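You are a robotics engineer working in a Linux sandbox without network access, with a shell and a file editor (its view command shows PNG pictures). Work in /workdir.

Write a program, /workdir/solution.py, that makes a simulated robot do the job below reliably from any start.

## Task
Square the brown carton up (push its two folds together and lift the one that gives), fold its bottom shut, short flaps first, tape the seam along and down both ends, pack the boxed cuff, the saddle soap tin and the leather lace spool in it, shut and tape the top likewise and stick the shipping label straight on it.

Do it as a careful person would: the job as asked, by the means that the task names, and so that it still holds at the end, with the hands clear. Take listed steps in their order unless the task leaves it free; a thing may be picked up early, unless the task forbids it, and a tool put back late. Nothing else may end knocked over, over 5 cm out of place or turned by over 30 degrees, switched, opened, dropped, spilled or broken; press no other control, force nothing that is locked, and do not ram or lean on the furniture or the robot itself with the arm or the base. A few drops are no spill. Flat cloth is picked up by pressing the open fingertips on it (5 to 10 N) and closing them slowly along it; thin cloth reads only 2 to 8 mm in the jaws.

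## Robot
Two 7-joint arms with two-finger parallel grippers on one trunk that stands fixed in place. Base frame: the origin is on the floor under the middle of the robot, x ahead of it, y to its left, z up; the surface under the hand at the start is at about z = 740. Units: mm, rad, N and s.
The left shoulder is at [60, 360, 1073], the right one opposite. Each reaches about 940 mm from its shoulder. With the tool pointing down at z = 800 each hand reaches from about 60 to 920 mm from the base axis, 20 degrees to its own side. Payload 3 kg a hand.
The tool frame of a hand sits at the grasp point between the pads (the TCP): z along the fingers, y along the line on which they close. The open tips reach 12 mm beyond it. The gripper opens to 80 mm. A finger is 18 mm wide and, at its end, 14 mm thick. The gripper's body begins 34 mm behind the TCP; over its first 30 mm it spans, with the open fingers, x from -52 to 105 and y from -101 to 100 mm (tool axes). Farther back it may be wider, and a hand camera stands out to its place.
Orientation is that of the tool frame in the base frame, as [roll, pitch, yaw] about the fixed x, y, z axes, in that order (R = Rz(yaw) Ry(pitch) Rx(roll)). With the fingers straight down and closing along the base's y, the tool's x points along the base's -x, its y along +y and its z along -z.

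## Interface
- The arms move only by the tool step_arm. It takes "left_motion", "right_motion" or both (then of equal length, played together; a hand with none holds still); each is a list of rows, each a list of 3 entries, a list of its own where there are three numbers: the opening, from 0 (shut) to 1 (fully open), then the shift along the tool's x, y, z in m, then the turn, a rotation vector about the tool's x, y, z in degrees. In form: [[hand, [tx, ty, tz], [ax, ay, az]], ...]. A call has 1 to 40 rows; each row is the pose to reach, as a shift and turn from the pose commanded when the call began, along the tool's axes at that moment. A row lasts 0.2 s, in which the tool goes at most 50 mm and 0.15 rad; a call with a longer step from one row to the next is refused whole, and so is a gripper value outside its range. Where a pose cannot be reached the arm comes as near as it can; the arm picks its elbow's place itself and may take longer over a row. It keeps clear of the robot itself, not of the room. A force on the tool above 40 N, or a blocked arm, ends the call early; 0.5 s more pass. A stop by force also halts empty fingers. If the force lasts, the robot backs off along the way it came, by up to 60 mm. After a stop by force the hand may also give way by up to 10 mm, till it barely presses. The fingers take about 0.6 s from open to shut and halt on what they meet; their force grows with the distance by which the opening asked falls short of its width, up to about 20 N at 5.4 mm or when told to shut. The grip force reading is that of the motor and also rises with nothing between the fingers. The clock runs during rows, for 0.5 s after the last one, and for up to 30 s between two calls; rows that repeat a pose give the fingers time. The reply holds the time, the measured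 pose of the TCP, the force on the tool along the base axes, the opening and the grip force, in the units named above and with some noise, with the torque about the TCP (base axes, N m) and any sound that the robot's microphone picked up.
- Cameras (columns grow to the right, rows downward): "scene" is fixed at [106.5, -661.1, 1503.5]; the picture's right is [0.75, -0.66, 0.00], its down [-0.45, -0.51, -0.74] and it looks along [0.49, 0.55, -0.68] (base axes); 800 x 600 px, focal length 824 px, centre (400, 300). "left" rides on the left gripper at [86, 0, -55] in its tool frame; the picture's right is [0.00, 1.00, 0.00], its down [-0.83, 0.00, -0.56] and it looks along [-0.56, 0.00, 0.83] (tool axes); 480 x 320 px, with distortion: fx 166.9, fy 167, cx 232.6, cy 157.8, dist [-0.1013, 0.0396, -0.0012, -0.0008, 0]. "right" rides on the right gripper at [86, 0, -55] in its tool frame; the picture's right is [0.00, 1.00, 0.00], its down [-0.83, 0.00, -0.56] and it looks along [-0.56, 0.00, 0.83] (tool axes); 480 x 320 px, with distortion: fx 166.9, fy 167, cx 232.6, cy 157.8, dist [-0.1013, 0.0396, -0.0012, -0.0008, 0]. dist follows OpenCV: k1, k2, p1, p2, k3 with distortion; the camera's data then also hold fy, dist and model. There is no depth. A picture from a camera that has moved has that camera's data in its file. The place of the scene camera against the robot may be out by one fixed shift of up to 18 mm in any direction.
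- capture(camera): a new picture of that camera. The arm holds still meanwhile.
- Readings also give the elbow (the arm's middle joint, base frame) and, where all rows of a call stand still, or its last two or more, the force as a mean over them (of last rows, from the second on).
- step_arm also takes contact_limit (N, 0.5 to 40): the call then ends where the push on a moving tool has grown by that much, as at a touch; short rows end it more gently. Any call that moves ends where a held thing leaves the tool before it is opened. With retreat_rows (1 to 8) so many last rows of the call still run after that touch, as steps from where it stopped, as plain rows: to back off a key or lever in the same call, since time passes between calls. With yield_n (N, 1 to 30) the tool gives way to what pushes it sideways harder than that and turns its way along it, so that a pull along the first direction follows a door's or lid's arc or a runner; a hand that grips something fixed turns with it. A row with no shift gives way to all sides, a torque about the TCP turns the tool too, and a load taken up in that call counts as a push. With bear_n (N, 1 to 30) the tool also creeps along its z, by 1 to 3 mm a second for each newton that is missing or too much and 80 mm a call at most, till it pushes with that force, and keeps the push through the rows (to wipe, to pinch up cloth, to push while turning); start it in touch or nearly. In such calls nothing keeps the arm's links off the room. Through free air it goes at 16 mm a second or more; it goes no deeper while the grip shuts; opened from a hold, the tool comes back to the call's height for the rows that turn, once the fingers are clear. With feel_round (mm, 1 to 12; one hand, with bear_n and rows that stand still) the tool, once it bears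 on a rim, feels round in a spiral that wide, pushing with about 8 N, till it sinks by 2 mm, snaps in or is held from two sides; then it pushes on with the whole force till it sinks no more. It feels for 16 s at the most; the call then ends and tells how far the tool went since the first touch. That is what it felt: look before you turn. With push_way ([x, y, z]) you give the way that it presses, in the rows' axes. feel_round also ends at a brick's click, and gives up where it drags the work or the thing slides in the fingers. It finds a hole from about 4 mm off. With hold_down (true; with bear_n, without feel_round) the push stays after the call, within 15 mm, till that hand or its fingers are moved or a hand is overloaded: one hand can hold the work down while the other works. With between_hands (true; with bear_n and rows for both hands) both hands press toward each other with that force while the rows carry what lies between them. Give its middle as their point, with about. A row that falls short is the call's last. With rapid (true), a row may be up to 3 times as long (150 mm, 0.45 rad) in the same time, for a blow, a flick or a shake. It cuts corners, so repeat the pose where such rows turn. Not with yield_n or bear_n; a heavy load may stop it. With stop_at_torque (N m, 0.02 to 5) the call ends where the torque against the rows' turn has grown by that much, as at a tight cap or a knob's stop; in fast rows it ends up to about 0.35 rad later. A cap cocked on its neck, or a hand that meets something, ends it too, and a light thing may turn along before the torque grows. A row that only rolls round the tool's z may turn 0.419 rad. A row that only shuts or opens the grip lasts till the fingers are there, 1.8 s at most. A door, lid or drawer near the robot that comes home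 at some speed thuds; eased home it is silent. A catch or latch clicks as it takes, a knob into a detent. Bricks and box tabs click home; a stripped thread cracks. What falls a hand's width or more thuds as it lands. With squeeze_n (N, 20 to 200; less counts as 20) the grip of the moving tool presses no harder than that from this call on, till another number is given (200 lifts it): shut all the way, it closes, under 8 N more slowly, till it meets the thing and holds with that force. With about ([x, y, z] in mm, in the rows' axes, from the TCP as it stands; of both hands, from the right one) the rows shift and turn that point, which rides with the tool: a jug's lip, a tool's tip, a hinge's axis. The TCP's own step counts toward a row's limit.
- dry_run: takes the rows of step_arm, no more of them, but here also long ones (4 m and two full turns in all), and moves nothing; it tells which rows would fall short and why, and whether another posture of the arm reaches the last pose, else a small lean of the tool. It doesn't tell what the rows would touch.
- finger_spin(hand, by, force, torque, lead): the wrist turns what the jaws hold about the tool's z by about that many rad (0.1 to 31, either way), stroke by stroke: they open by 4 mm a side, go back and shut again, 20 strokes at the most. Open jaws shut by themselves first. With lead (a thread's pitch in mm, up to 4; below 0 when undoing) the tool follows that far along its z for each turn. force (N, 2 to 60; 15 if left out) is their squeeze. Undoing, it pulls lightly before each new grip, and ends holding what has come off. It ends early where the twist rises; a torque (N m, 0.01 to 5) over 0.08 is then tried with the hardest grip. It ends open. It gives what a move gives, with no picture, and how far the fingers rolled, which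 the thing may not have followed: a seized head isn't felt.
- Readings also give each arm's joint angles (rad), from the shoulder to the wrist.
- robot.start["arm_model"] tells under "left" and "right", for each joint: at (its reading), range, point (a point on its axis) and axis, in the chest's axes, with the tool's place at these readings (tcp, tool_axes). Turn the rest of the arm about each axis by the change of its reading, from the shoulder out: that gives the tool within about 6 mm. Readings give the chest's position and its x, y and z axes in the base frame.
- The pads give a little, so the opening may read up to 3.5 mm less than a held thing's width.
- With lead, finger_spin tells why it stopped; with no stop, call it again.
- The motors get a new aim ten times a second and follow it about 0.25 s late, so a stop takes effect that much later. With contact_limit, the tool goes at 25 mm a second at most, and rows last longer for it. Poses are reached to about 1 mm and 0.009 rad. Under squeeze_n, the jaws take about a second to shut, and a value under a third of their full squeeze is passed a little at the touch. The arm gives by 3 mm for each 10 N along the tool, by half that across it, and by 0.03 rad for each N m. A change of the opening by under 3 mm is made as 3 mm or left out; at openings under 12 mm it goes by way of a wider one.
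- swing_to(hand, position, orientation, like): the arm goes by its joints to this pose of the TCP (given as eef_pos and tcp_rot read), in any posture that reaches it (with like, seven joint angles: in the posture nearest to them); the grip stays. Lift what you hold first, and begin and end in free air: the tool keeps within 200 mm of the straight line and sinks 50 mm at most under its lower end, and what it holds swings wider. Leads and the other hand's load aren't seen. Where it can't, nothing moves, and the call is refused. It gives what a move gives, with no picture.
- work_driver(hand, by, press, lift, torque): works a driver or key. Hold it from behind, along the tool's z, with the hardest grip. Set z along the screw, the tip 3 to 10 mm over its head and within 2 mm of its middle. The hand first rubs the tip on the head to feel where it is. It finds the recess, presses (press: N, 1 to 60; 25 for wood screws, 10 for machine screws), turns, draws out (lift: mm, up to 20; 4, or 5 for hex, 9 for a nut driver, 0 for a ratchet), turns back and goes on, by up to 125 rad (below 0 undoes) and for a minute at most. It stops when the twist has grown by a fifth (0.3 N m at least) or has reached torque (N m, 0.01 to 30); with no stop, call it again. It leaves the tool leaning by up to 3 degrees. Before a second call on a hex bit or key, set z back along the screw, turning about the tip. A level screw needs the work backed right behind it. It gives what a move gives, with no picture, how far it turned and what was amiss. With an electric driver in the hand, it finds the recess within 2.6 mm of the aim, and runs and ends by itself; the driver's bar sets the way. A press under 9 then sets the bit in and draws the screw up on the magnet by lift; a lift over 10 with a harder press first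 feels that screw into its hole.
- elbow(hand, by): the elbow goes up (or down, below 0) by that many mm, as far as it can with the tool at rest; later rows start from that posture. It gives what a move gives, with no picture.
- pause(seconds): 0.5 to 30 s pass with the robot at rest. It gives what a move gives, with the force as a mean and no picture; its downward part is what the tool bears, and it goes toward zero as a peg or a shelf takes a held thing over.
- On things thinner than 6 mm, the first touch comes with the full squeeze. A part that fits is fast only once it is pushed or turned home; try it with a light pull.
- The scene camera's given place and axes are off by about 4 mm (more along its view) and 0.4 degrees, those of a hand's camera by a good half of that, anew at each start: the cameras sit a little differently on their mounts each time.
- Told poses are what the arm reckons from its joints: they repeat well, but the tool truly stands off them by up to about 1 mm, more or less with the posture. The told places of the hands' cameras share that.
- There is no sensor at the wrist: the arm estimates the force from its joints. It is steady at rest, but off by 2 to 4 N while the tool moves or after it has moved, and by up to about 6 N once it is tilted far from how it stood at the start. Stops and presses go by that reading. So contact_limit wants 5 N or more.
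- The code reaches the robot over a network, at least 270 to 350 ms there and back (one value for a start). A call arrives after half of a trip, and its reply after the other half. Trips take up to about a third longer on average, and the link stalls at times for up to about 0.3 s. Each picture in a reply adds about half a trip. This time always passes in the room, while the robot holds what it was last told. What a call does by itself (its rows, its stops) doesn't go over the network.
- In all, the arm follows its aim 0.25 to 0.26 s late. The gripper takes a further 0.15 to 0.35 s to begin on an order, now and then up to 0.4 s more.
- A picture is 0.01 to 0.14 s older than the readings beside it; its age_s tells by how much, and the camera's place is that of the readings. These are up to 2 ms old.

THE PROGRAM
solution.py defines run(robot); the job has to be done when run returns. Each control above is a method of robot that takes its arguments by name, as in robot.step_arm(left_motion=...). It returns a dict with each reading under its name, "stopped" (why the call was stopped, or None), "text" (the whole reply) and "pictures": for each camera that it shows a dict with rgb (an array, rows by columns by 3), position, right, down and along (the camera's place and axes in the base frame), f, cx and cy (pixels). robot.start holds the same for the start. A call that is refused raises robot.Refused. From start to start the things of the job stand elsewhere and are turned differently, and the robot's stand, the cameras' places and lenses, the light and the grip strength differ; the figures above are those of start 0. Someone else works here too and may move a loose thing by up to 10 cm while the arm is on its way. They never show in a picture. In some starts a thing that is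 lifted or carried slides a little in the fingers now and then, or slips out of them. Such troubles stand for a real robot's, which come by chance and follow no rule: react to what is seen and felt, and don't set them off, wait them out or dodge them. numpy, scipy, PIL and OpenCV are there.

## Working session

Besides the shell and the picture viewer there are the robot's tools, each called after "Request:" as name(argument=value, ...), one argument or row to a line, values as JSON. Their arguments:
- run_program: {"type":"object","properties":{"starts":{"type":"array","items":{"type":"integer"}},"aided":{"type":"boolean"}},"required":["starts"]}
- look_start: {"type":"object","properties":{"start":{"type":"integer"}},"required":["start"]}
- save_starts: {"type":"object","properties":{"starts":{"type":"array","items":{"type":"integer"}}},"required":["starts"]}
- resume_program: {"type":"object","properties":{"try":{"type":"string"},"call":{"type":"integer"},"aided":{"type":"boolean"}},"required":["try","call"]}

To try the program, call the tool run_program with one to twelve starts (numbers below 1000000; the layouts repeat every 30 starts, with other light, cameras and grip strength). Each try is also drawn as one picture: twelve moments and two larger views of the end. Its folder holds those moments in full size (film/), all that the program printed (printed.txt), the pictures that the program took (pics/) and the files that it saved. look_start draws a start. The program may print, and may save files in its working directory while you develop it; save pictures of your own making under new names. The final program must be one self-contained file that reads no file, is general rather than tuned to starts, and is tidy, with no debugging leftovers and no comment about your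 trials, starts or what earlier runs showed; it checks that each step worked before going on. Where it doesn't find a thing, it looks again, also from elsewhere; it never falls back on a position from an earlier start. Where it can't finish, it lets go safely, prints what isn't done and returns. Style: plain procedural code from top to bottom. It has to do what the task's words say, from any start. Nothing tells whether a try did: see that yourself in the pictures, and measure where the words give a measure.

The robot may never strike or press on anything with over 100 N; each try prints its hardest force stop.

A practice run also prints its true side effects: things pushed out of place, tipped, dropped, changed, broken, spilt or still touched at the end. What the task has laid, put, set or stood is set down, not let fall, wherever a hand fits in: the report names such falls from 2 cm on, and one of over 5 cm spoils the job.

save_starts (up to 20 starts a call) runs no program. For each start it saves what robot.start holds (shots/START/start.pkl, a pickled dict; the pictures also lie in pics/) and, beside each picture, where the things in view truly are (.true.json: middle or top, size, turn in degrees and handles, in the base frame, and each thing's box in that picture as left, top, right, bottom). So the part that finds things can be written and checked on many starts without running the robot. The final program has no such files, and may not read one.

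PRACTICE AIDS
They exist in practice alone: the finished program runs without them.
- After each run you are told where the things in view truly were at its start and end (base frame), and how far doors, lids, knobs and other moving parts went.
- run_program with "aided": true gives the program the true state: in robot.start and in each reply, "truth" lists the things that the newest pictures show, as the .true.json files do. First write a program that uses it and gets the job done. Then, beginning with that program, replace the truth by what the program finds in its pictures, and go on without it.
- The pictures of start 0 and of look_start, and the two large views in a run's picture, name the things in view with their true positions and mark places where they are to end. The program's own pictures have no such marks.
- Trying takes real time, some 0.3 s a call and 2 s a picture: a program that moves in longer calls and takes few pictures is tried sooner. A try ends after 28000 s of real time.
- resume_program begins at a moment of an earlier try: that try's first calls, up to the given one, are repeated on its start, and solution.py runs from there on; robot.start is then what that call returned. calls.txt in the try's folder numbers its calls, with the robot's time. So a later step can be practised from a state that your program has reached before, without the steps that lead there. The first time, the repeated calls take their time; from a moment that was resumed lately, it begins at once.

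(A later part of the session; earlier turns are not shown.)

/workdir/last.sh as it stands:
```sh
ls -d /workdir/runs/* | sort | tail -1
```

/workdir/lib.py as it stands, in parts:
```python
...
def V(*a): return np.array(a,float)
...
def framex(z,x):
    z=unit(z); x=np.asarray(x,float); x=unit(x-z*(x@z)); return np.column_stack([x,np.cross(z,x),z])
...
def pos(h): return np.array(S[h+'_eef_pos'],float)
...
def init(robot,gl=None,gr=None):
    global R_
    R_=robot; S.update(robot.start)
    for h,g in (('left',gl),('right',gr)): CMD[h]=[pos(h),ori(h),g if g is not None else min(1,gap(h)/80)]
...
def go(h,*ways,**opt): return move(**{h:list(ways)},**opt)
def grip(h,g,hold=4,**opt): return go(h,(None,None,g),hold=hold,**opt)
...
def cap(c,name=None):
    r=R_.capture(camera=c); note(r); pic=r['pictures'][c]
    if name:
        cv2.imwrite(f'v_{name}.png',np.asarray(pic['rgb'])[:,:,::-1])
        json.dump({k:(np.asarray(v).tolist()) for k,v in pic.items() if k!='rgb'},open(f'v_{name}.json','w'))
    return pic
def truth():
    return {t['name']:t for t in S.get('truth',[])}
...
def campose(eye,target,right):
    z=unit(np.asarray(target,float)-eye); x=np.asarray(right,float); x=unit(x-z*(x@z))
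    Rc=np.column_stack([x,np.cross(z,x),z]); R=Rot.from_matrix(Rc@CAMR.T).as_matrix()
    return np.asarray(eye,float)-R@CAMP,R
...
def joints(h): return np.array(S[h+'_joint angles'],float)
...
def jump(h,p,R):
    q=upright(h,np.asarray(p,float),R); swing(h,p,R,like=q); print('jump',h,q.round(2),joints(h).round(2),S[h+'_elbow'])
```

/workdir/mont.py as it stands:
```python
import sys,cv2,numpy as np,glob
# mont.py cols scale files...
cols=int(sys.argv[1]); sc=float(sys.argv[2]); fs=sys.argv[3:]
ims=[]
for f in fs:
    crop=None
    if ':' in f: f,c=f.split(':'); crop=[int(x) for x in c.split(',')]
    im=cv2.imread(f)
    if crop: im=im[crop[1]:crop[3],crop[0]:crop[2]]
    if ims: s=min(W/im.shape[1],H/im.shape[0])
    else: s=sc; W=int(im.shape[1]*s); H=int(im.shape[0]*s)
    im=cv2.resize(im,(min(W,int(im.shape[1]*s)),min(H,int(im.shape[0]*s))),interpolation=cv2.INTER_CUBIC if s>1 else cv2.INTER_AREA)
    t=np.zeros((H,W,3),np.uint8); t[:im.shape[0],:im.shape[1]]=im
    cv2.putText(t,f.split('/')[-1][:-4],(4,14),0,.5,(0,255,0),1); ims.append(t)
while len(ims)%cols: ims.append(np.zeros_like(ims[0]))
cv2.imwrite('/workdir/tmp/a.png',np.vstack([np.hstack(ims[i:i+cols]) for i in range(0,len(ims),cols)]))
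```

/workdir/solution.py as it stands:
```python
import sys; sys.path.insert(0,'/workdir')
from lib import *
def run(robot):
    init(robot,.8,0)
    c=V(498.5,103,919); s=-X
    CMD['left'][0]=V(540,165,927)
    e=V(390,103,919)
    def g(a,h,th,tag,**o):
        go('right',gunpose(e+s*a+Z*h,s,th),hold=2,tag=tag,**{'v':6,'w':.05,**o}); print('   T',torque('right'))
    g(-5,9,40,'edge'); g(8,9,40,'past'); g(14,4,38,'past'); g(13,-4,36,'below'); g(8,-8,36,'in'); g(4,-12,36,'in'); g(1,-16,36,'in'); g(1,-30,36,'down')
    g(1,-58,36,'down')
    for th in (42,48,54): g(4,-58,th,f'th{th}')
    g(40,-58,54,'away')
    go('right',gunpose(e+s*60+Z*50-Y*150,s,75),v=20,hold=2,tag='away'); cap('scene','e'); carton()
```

View /workdir/tmp/lay.png

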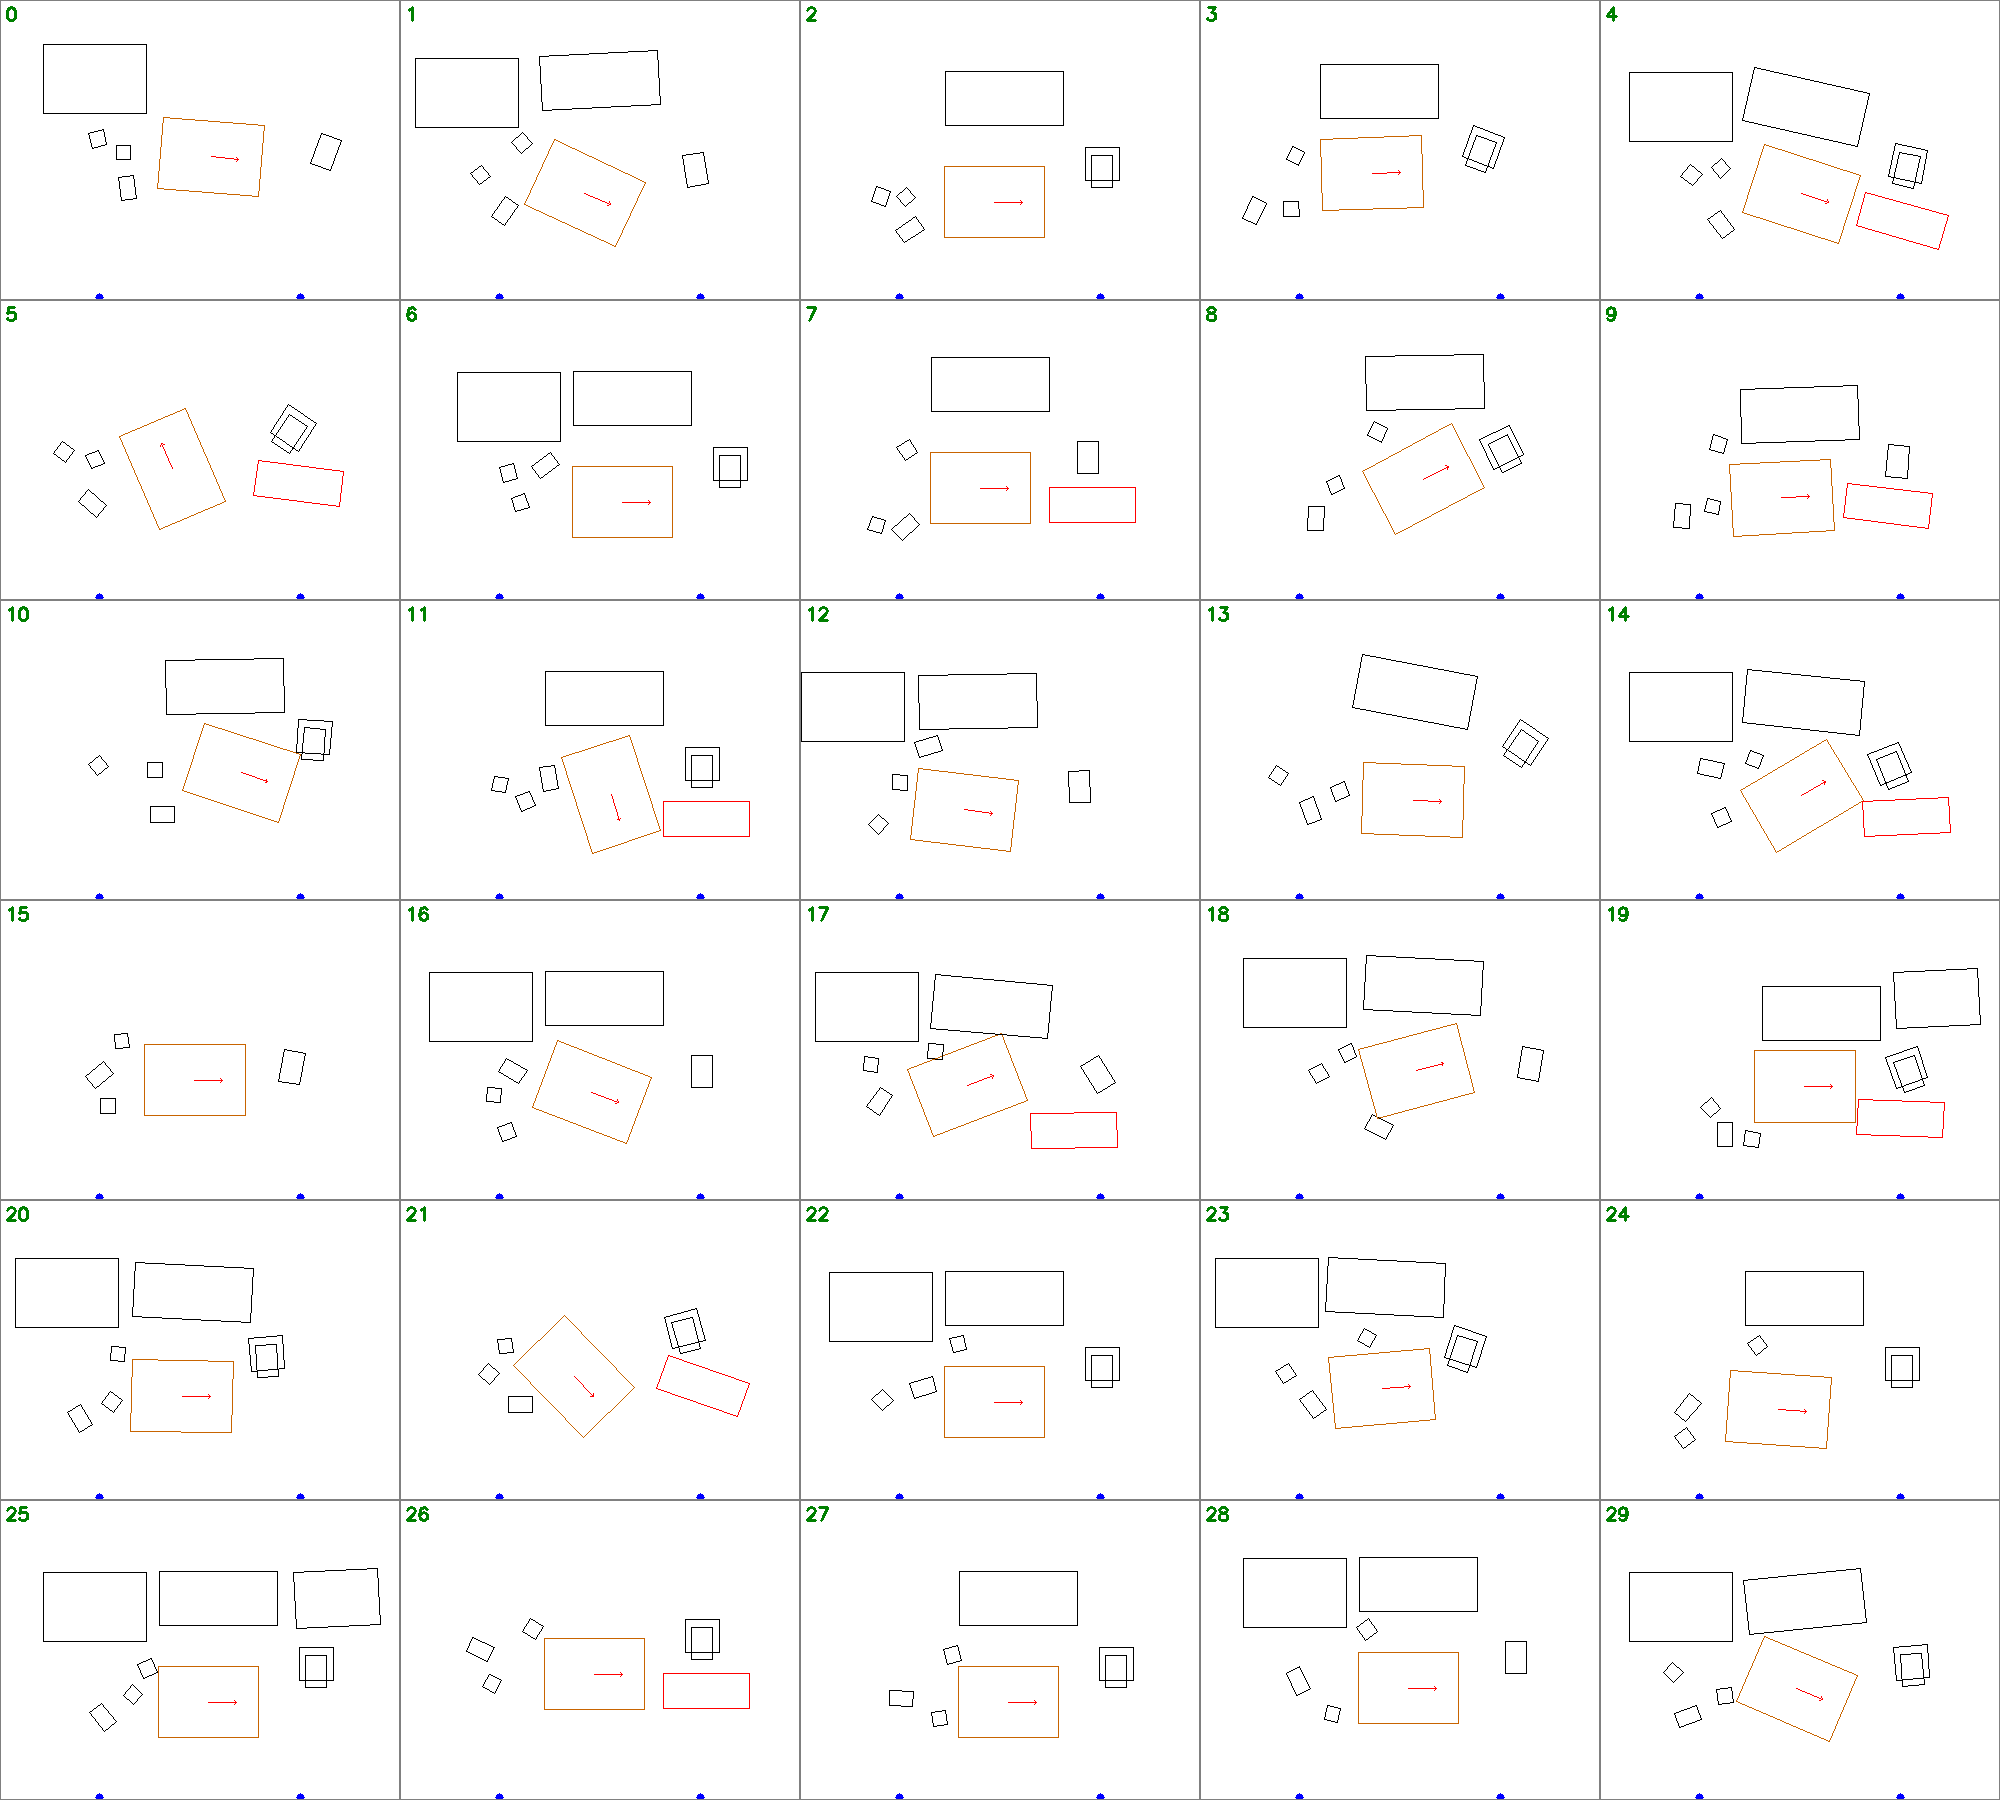

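```bash
cd /workdir && python mont.py 2 1.5 runs/004_start26/v_l1.png runs/004_start26/v_l2.png runs/004_start26/v_l3.png runs/003_start26/v_feed.png; grep -n "l1\|l2\|l3" runs/004_start26/solution.py
```

```text
17:    go('right',campose(V(660,-15,900),V(830,-15,870),Y),tag='a'); cap('right','l1')
18:    go('right',campose(V(700,90,900),V(830,90,880),Y),tag='a'); cap('right','l2')
19:    go('right',campose(V(700,-120,900),V(830,-120,880),Y),tag='a'); cap('right','l3')
```

View /workdir/tmp/a.png

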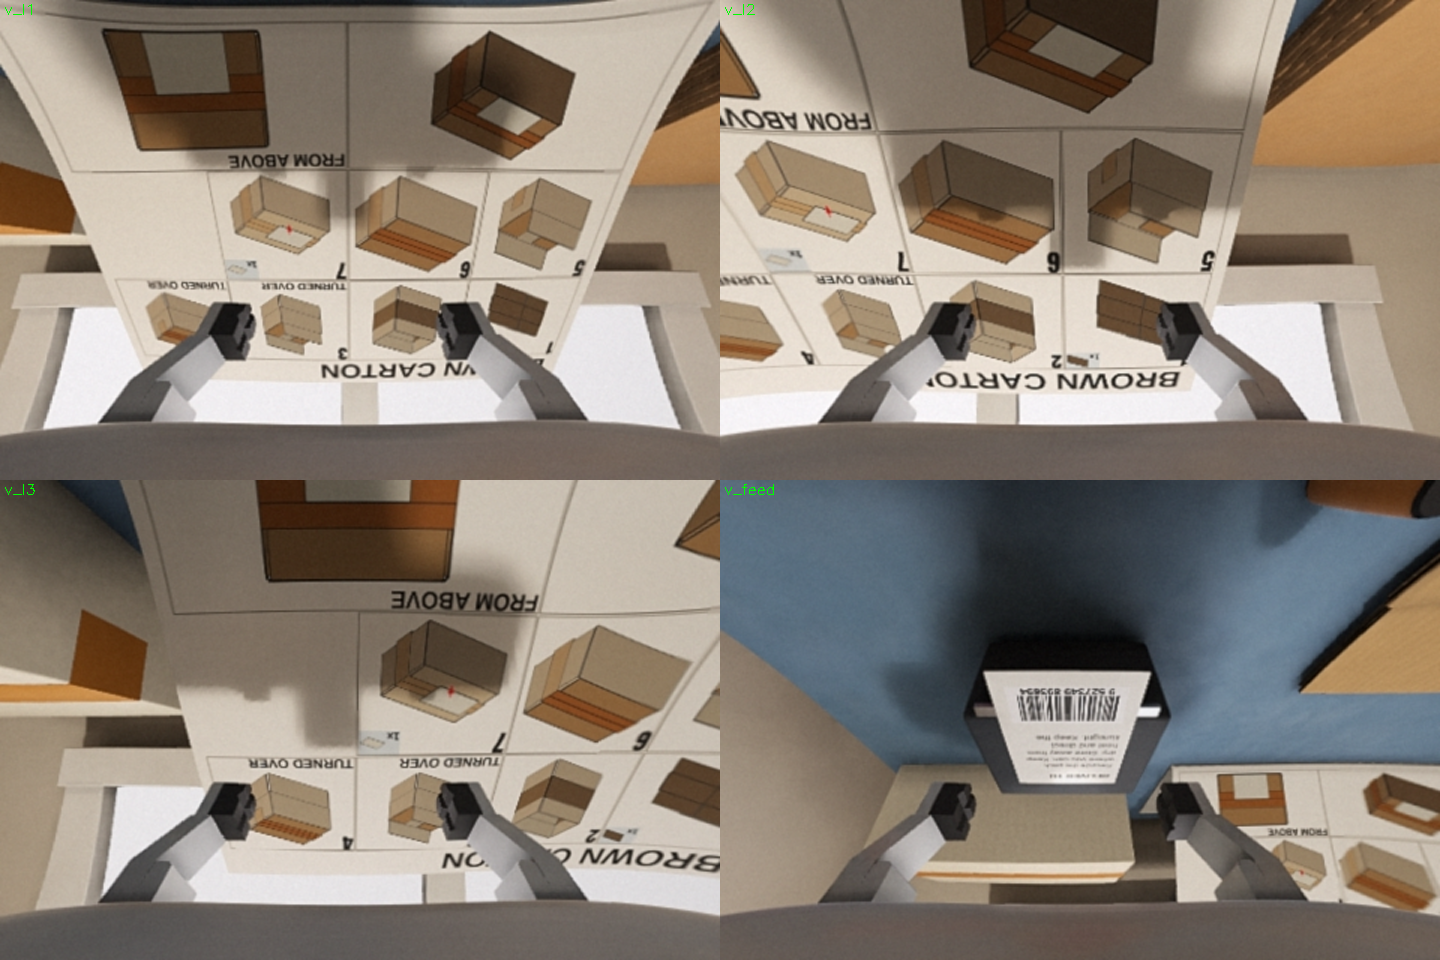

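```bash
cd /workdir && tail -1 runs/026_start26/calls.txt; cat > solution.py <<'EOF'
import sys; sys.path.insert(0,'/workdir')
from lib import *
def run(robot):
    init(robot,.8,0)
    go('left',pos('left')+Z*60,V(540,330,1050))
    R=framex(-Z,-Y); g=V(457,-421,769)
    go('right',(V(420,-300,1080),R),g+Z*150,g+Z*15,tag='over'); print(joints('right'))
    go('right',g-Z*4,contact_limit=5,tag='down'); grip('right',.55); go('right',g+Z*150); cap('scene'); print(truth()['red tape gun'])
    L=V(570,-365,815)
    for n,(eye,rt) in enumerate([(L+V(0,130,35),-X),(L+V(-110,60,40),Y),(L+V(-30,0,150),Y)]):
        p,R=campose(eye,L,rt); print(p.round(),R[:,2].round(2)); 
        go('right',(V(480,-300,1000),None,1)); jump('right',p+Z*100,R); go('right',p,tag='l'); cap('right',f'f{n}')
EOF
```

```text
147 313.2 s capture
```

```bash
cd /workdir && python - <<'EOF'
from lib import *
L=V(570,-365,815)
for n,(eye,rt) in enumerate([(L+V(0,150,35),X),(L+V(-130,60,40),Y),(L+V(-30,0,150),Y)]):
    p,R=campose(eye,L,rt); print(p.round(),R[:,2].round(2),R[:,0].round(2))
EOF
```

```text
[ 570. -315.  868.] [ 0.   -0.68 -0.73] [ 0.    0.73 -0.68]
[ 534. -343.  869.] [ 0.56 -0.33 -0.76] [-0.73  0.23 -0.64]
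[ 598. -365.  881.] [-0.39  0.   -0.92] [-0.92  0.    0.39]
```

```bash
cd /workdir && sed -i 's/\[(L+V(0,130,35),-X),(L+V(-110,60,40),Y),(L+V(-30,0,150),Y)\]/[(L+V(0,170,25),X),(L+V(-150,0,30),Y),(L+V(-30,0,150),Y)]/' solution.py
```

```text
(no output)
```

Request:
resume_program(
  try="026_start26",
  call=147,
  aided=true,
)

```text
start 26: the program crashed; ended at 339 s after 8 calls; force stops 0; side effects: none; picture: runs/027_start26/film.png
truly, at the start (base frame, mm): brown carton middle [500.0, 95.0, 742.0], turned -90.0 degrees; boxed cuff middle [588.0, 428.0, 758.0], turned -116.0 degrees; brown carton inside top [455.0, 95.0, 818.0], turned -90.0 degrees; saddle soap tin middle [660.0, 239.0, 753.0], turned -30.0 degrees; leather lace spool middle [465.0, 386.0, 758.0], turned 152.0 degrees; shipping label middle [610.0, -365.0, 815.0], turned -90.0 degrees; brown carton back wall middle [500.0, -55.0, 751.0], turned to 178.0 degrees (shut 90.0, open 0.0); brown carton back bottom flap middle [411.0, -55.0, 751.0], turned to 0.0 degrees (shut 90.0, open 0.0); brown carton back top flap middle [589.0, -55.0, 751.0], turned to 0.0 degrees (shut 90.0, open 0.0); red tape gun middle [440.0, -381.0, 769.0], turned 90.0 degrees; brown carton front bottom flap middle [411.0, 95.0, 742.0], turned to 0.0 degrees (shut 90.0, open 0.0); brown carton front top flap middle [589.0, 95.0, 742.0], turned to 0.0 degrees (shut 90.0, open 0.0); brown carton left wall middle [500.0, 125.0, 748.0], turned to 2.0 degrees (shut 90.0, open 0.0); label feeder middle [636.0, -365.0, 777.0], turned -90.0 degrees; brown carton left bottom flap middle [415.0, 125.0, 748.0], turned to 0.0 degrees (shut 90.0, open 0.0); brown carton left top flap middle [585.0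, 125.0, 748.0], turned to 0.0 degrees (shut 90.0, open 0.0)
truly, at the end (base frame, mm): brown carton middle [496.0, 26.0, 866.0], turned 0.0 degrees; boxed cuff middle [588.0, 428.0, 758.0], turned -116.0 degrees; brown carton inside top [496.0, 103.0, 911.0], turned 0.0 degrees; saddle soap tin middle [660.0, 239.0, 753.0], turned -30.0 degrees; leather lace spool middle [465.0, 385.0, 758.0], turned 153.0 degrees; shipping label middle [610.0, -365.0, 815.0], turned -90.0 degrees; label feeder middle [636.0, -365.0, 777.0], turned -90.0 degrees; brown carton back bottom flap middle [502.0, 142.0, 917.0], turned to 90.4 degrees (shut 90.0, open 0.0); brown carton back wall middle [502.0, 180.0, 866.0], turned to 92.5 degrees (shut 90.0, open 0.0); red tape gun middle [439.0, -382.0, 769.0], turned 90.0 degrees; brown carton left bottom flap middle [430.0, 101.0, 912.0], turned to 92.4 degrees (shut 90.0, open 0.0); brown carton right wall middle [606.0, 104.0, 866.0], turned to 87.5 degrees (shut 90.0, open 0.0); brown carton front bottom flap middle [496.0, 64.0, 917.0], turned to 90.2 degrees (shut 90.0, open 0.0); brown carton back top flap middle [502.0, 179.0, 778.0], turned to 1.7 degrees (shut 90.0, open 0.0); brown carton left wall middle [392.0, 103.0, 866.0], turned to 87.5 degrees (shut 90.0, open 0.0); brown carton right top flap middle [606.0, 103.0, 782.0], turned to 0.0 degrees (shut 90.0, open 0.0)
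truly, parts that move: brown carton back wall turns from 90 (shut) to 0 (open) degrees: 178 at the start, 92.5 to 178 on the way, 92.5 at the end; brown carton back bottom flap turns from 90 (shut) to 0 (open) degrees: 0 at the start, 0 to 90.4 on the way, 90.4 at the end; brown carton back top flap turns from 90 (shut) to 0 (open) degrees: 0 at the start, 0 to 1.8 on the way, 1.7 at the end; brown carton front bottom flap turns from 90 (shut) to 0 (open) degrees: 0 at the start, 0 to 90.4 on the way, 90.2 at the end; brown carton front top flap turns from 90 (shut) to 0 (open) degrees: 0 at the start, -0.1 to 0 on the way, -0.1 at the end; brown carton left wall turns from 90 (shut) to 0 (open) degrees: 2 at the start, 2 to 87.5 on the way, 87.5 at the end; brown carton left bottom flap turns from 90 (shut) to 0 (open) degrees: 0 at the start, 0 to 92.4 on the way, 92.4 at the end; brown carton left top flap turns from 90 (shut) to 0 (open) degrees: 0 at the start, 0 to 0 on the way, -0 at the end
[323] over R p=[456.1, -420.1, 783.3] e=[-0.9, 0.9, -0.7] a=0.7 F=[0.3, 3.4, -2.5] g=21.9 
[ 0.105  0.284 -0.19   2.69   0.272  0.169 -1.918]
[325] down R p=[456.6, -421.4, 769.2] e=[0.0, 0.0, 0.0] a=0.0 F=[-1.3, 2.1, -0.5] g=21.9  STOP:stopped in row 1 (right hand): the force on the tool changed by as much as was asked; the 
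{'name': 'red tape gun', 'centre': [439.0, -382.0, 769.0], 'size': [307.0, 125.0, 58.0], 'yaw': 90.0, 'tilt': 0, 'foot_top_z': [740.0, 798.0], 'handles': [[457.0, -475.0, 769.0]]}
[ 570. -294.  866.] [ 0.   -0.74 -0.67]
Traceback (most recent call last):
  File "solution.py", line 12, in run
    go('right',(V(480,-300,1000),None,1)); jump('right',p+Z*100,R); go('right',p,tag='l'); cap('right',f'f{n}')
                                           ~~~~^^^^^^^^^^^^^^^^^^^
  File "/workdir/lib.py", line 146, in jump
    q=upright(h,np.asarray(p,float),R); swing(h,p,R,like=q); print('jump',h,q.round(2),joints(h).round(2),S[h+'_elbow'])
                                                                            ^^^^^^^
AttributeError: 'NoneType' object has no attribute 'round'
```

```bash
cd /workdir && d=$(./last.sh) && python mont.py 2 1.5 $d/v_f0.png $d/v_f1.png $d/v_f2.png
```

```text
[ WARN:0@0.009] global loadsave.cpp:275 findDecoder imread_('/workdir/runs/027_start26/v_f0.png'): can't open/read file: check file path/integrity
Traceback (most recent call last):
  File "/workdir/mont.py", line 11, in <module>
    else: s=sc; W=int(im.shape[1]*s); H=int(im.shape[0]*s)
                      ^^^^^^^^
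AttributeError: 'NoneType' object has no attribute 'shape'
```

View /workdir/tmp/a.png

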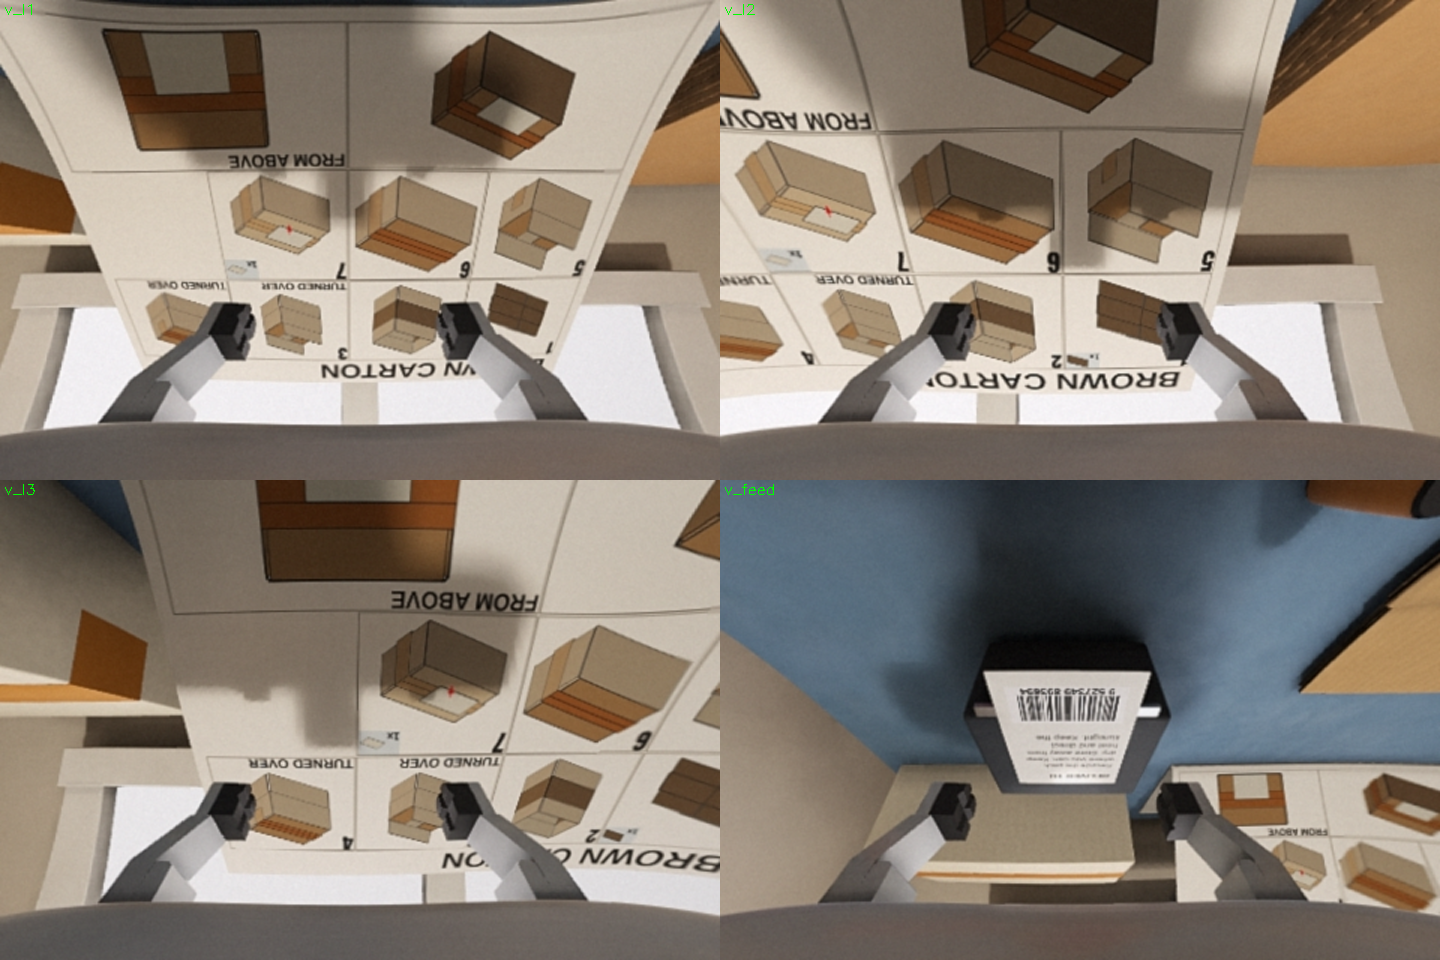

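```bash
cd /workdir; ls; cat lib.py; cat solution.py
```

```text
__pycache__
kin.py
last.sh
lib.py
mont.py
pics
runs
shots
solution.py
start0
tmp
viz.py
import numpy as np, cv2, json, pickle
from scipy.spatial.transform import Rotation as Rot
R_=None; S={}; CMD={}; 
X,Y,Z=np.eye(3)
def V(*a): return np.array(a,float)
def unit(v): v=np.asarray(v,float); return v/np.linalg.norm(v)
def rot(axis,deg): return Rot.from_rotvec(unit(axis)*np.radians(deg)).as_matrix()
def frame(z,y):
    z=unit(z); y=np.asarray(y,float); y=unit(y-z*(y@z)); return np.column_stack([np.cross(y,z),y,z])
def framex(z,x):
    z=unit(z); x=np.asarray(x,float); x=unit(x-z*(x@z)); return np.column_stack([x,np.cross(z,x),z])
DOWN=frame(-Z,Y)
def down(deg=0): return rot(Z,deg)@DOWN
def pos(h): return np.array(S[h+'_eef_pos'],float)
def ori(h): return Rot.from_euler('xyz',S[h+'_tcp_rot']).as_matrix()
def force(h): return np.array(S[h+'_wrist_force'],float)
def gap(h): return S[h+'_finger_gap']
def sync(h): CMD[h][0]=pos(h); CMD[h][1]=ori(h)
def init(robot,gl=None,gr=None):
    global R_
    R_=robot; S.update(robot.start)
    for h,g in (('left',gl),('right',gr)): CMD[h]=[pos(h),ori(h),g if g is not None else min(1,gap(h)/80)]
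def note(r):
    S.update(r); return r
def status(tag='',hands=('left','right')):
    s=f"[{S['t']:.0f}] {tag} "
    for h in hands:
        s+=f"{h[0].upper()} p={pos(h).round(1).tolist()} e={(pos(h)-CMD[h][0]).round(1).tolist()} a={np.degrees(Rot.from_matrix(ori(h)@CMD[h][1].T).magnitude()):.1f} F={force(h).round(1).tolist()} g={gap(h)} "
    if S.get('stopped'): s+=' STOP:'+str(S['stopped'])[:90]
    for l in S['text'].split('\n'):
        if 'sound' in l.lower() or 'heard' in l.lower(): s+=' |'+l
    print(s)
def fill(h,ways):
    out=[]; p,R,g=CMD[h]
    for w in ways:
        w=tuple(w) if isinstance(w,(tuple,list)) else (w,)
        w=w+(None,)*(3-len(w))
        p=p if w[0] is None else np.asarray(w[0],float); R=R if w[1] is None else w[1]; g=g if w[2] is None else w[2]
        out.append((p,R,g))
    return out
def move(left=None,right=None,v=45,w=0.14,hold=0,tag=None,**opt):
    ways={h:fill(h,x) for h,x in(('left',left),('right',right)) if x is not None}
    n=max(len(x) for x in ways.values())
    for h in ways: ways[h]+= [ways[h][-1]]*(n-len(ways[h]))
    path={h:[] for h in ways}; last={h:tuple(CMD[h]) for h in ways}
    for i in range(n):
        k=1
        for h in ways:
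            k=max(k,int(np.ceil(np.linalg.norm(ways[h][i][0]-last[h][0])/v-1e-6)),int(np.ceil(Rot.from_matrix(last[h][1].T@ways[h][i][1]).magnitude()/w-1e-6)))
        for h in ways:
            p0,R0,g0=last[h]; p1,R1,g1=ways[h][i]; rv=Rot.from_matrix(R0.T@R1).as_rotvec()
            for j in range(1,k+1): path[h].append((p0+(p1-p0)*j/k,R0@Rot.from_rotvec(rv*j/k).as_matrix(),g1))
            last[h]=ways[h][i]
    for h in ways: path[h]+=[path[h][-1]]*hold
    N=len(next(iter(path.values())))
    for a in range(0,N,40):
        args={}
        for h in ways:
            p0,R0,_=CMD[h]
            args[h+'_motion']=[[float(g),(R0.T@(p-p0)/1000).tolist(),Rot.from_matrix(R0.T@R).as_rotvec(degrees=True).tolist()] for p,R,g in path[h][a:a+40]]
        r=note(R_.step_arm(**args,**opt))
        for h in ways: CMD[h]=list(path[h][a:a+40][-1])
        if not r['stopped'] and any(np.linalg.norm(pos(h)-CMD[h][0])>25 for h in ways) and 'bear_n' not in opt:
            print('SHORT:',[l for l in r['text'].split('\n') if not l.startswith(('left_','right_','chest','t:'))],{k:v for k,v in r.items() if k not in('text','truth','pictures') and not k.startswith(('left','right','chest'))}); raise SystemExit
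        if r['stopped'] or 'bear_n' in opt or 'yield_n' in opt:
            for h in ways: sync(h)
        if r['stopped']: break
    if tag is not None or r['stopped']: status(tag or '',tuple(ways))
    return r
def go(h,*ways,**opt): return move(**{h:list(ways)},**opt)
def grip(h,g,hold=4,**opt): return go(h,(None,None,g),hold=hold,**opt)
def swing(h,p,R,like=None):
    kw={} if like is None else {'like':[float(x) for x in like]}
    r=note(R_.swing_to(hand=h,position=[float(x) for x in p],orientation=Rot.from_matrix(R).as_euler('xyz').tolist(),**kw)); sync(h); return r
def cap(c,name=None):
    r=R_.capture(camera=c); note(r); pic=r['pictures'][c]
    if name:
        cv2.imwrite(f'v_{name}.png',np.asarray(pic['rgb'])[:,:,::-1])
        json.dump({k:(np.asarray(v).tolist()) for k,v in pic.items() if k!='rgb'},open(f'v_{name}.json','w'))
    return pic
def truth():
    return {t['name']:t for t in S.get('truth',[])}
CAMP=V(86,0,-55); CAMR=np.column_stack([V(0,1,0),unit([-.83,0,-.56]),unit([-.56,0,.83])])
def campose(eye,target,right):
    z=unit(np.asarray(target,float)-eye); x=np.asarray(right,float); x=unit(x-z*(x@z))
    Rc=np.column_stack([x,np.cross(z,x),z]); R=Rot.from_matrix(Rc@CAMR.T).as_matrix()
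    return np.asarray(eye,float)-R@CAMP,R
def carton(tag=''):
    T=truth(); s=tag+' '
    if 'brown carton' in T: t=T['brown carton']; s+=f"c={t['centre']} yaw={t['yaw']} tilt={t['tilt']} "
    for n,t in sorted(T.items()):
        if 'now' in t: s+=''.join(w[0] for w in n.split()[2:]).replace('f','F',0)+f"={t['now']:.0f} "
    print(s)
def torque(h): return np.array(S[h+'_torque'],float)
def gunpose(roller,s,th,L=180,W=31):
    t=np.radians(th); u=-(np.cos(t)*s+np.sin(t)*Z); w=np.sin(t)*s-np.cos(t)*Z
    return roller-L*u-W*w, framex(np.cross(u,w),-u)
def gun(tag=''):
    t=truth().get('red tape gun')
    if t is None: print(tag,'gun unseen'); return
    R=ori('right'); p=pos('right')
    print(tag,'gun c',(R.T@(V(*t['centre'])-p)).round(1),'h',(R.T@(V(*t['handles'][0])-p)).round(1),'tilt',t['tilt'],'T',torque('right'),'ff',S['right_finger_force'])
def pause(s): return note(R_.pause(seconds=s))
def sqposes(c,u,r,half,al=40,off=V(0,0,0)):
    a=np.radians(al); out=[]
    for d in (u,-u):
        R=framex(d*np.cos(a)-r*np.sin(a),-(d*np.sin(a)+r*np.cos(a)))
        out.append((c+off-d*(half+12*np.cos(a)+9*np.sin(a)),R))
    return out
def both(ps,**o): return move(left=[p[0] for p in ps],right=[p[1] for p in ps],**o)
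def sqposes(c,u,r,half,al=15,off=V(0,0,0)):
    a=np.radians(al); out=[]
    for d in (u,-u):
        R=framex(d*np.cos(a)-r*np.sin(a),(d*np.sin(a)+r*np.cos(a)))
        out.append((c+off-d*(half+12*np.cos(a)+9*np.sin(a)),R))
    return out
def tipat(point,R,n,g=0,th=12):
    "TCP so that the fingertip corner reaching farthest against n lies at point"
    d=R.T@(-np.asarray(n,float)); s=np.where(np.abs(d)>.05,np.sign(d),0)
    return np.asarray(point,float)-R@V(9*s[0],(g/2+th)*s[1],12)
def box():
    T=truth(); a=V(*T['brown carton left wall']['centre']); b=V(*T['brown carton right wall']['centre'])
    u=b-a; u[2]=0; return (a+b)/2,unit(u)
def fingerat(point,R,n,side,g=80):
    "TCP so that the tip of the finger on the given side (a direction) touches a plane with normal n at point"
    sg=np.sign(R[:,1]@side); C=np.array([[x,sg*y,12] for x in(-9,9) for y in(g/2,g/2+14)])@R.T
    m=C.mean(0); return np.asarray(point,float)-m+n*((m-C)@n).max()
import kin
def joints(h): return np.array(S[h+'_joint angles'],float)
def upright(h,p,R,q7s=(-2.5,-1,.5)):
    "joint angles for the pose with the elbow high and the joints off their limits"
    lo,hi=np.array(kin.M[h]['range']).T; out=[]
    for q7 in q7s:
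      for q5 in (0,-1.3,1.3):
        q=V(0,.2,0,2.1,q5,1.0,q7)
        for k in range(70):
            p0,R0,P,A=kin.fk(h,q); e=np.r_[(p-p0)/300,Rot.from_matrix(R@R0.T).as_rotvec()]
            J=np.vstack([np.cross(A,p0-P).T/300,A.T]); Jp=J.T@np.linalg.inv(J@J.T+1e-3*np.eye(6)); dq=Jp@e
            if k<60:
                g=.03*(1/(q-lo+.05)**2-1/(hi-q+.05)**2); g[2]-=.3*q[2]; dq+=(np.eye(7)-Jp@J)@np.clip(g,-.15,.15)
            q=np.clip(q+dq*min(1,.3/(np.abs(dq).max()+1e-9)),lo,hi)
        m=min((q-lo).min(),(hi-q).min())
        if np.linalg.norm(e)<5e-3: out.append((min(m,.5)*2-.3*abs(q[2])-.1*abs(q[4]),q))
    return max(out,key=lambda x:x[0])[1] if out else None
def jump(h,p,R):
    q=upright(h,np.asarray(p,float),R); swing(h,p,R,like=q); print('jump',h,q.round(2),joints(h).round(2),S[h+'_elbow'])
import sys; sys.path.insert(0,'/workdir')
from lib import *
def run(robot):
    init(robot,.8,0)
    go('left',pos('left')+Z*60,V(540,330,1050))
    R=framex(-Z,-Y); g=V(457,-421,769)
    go('right',(V(420,-300,1080),R),g+Z*150,g+Z*15,tag='over'); print(joints('right'))
    go('right',g-Z*4,contact_limit=5,tag='down'); grip('right',.55); go('right',g+Z*150); cap('scene'); print(truth()['red tape gun'])
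    L=V(570,-365,815)
    for n,(eye,rt) in enumerate([(L+V(0,170,25),X),(L+V(-150,0,30),Y),(L+V(-30,0,150),Y)]):
        p,R=campose(eye,L,rt); print(p.round(),R[:,2].round(2)); 
        go('right',(V(480,-300,1000),None,1)); jump('right',p+Z*100,R); go('right',p,tag='l'); cap('right',f'f{n}')
```

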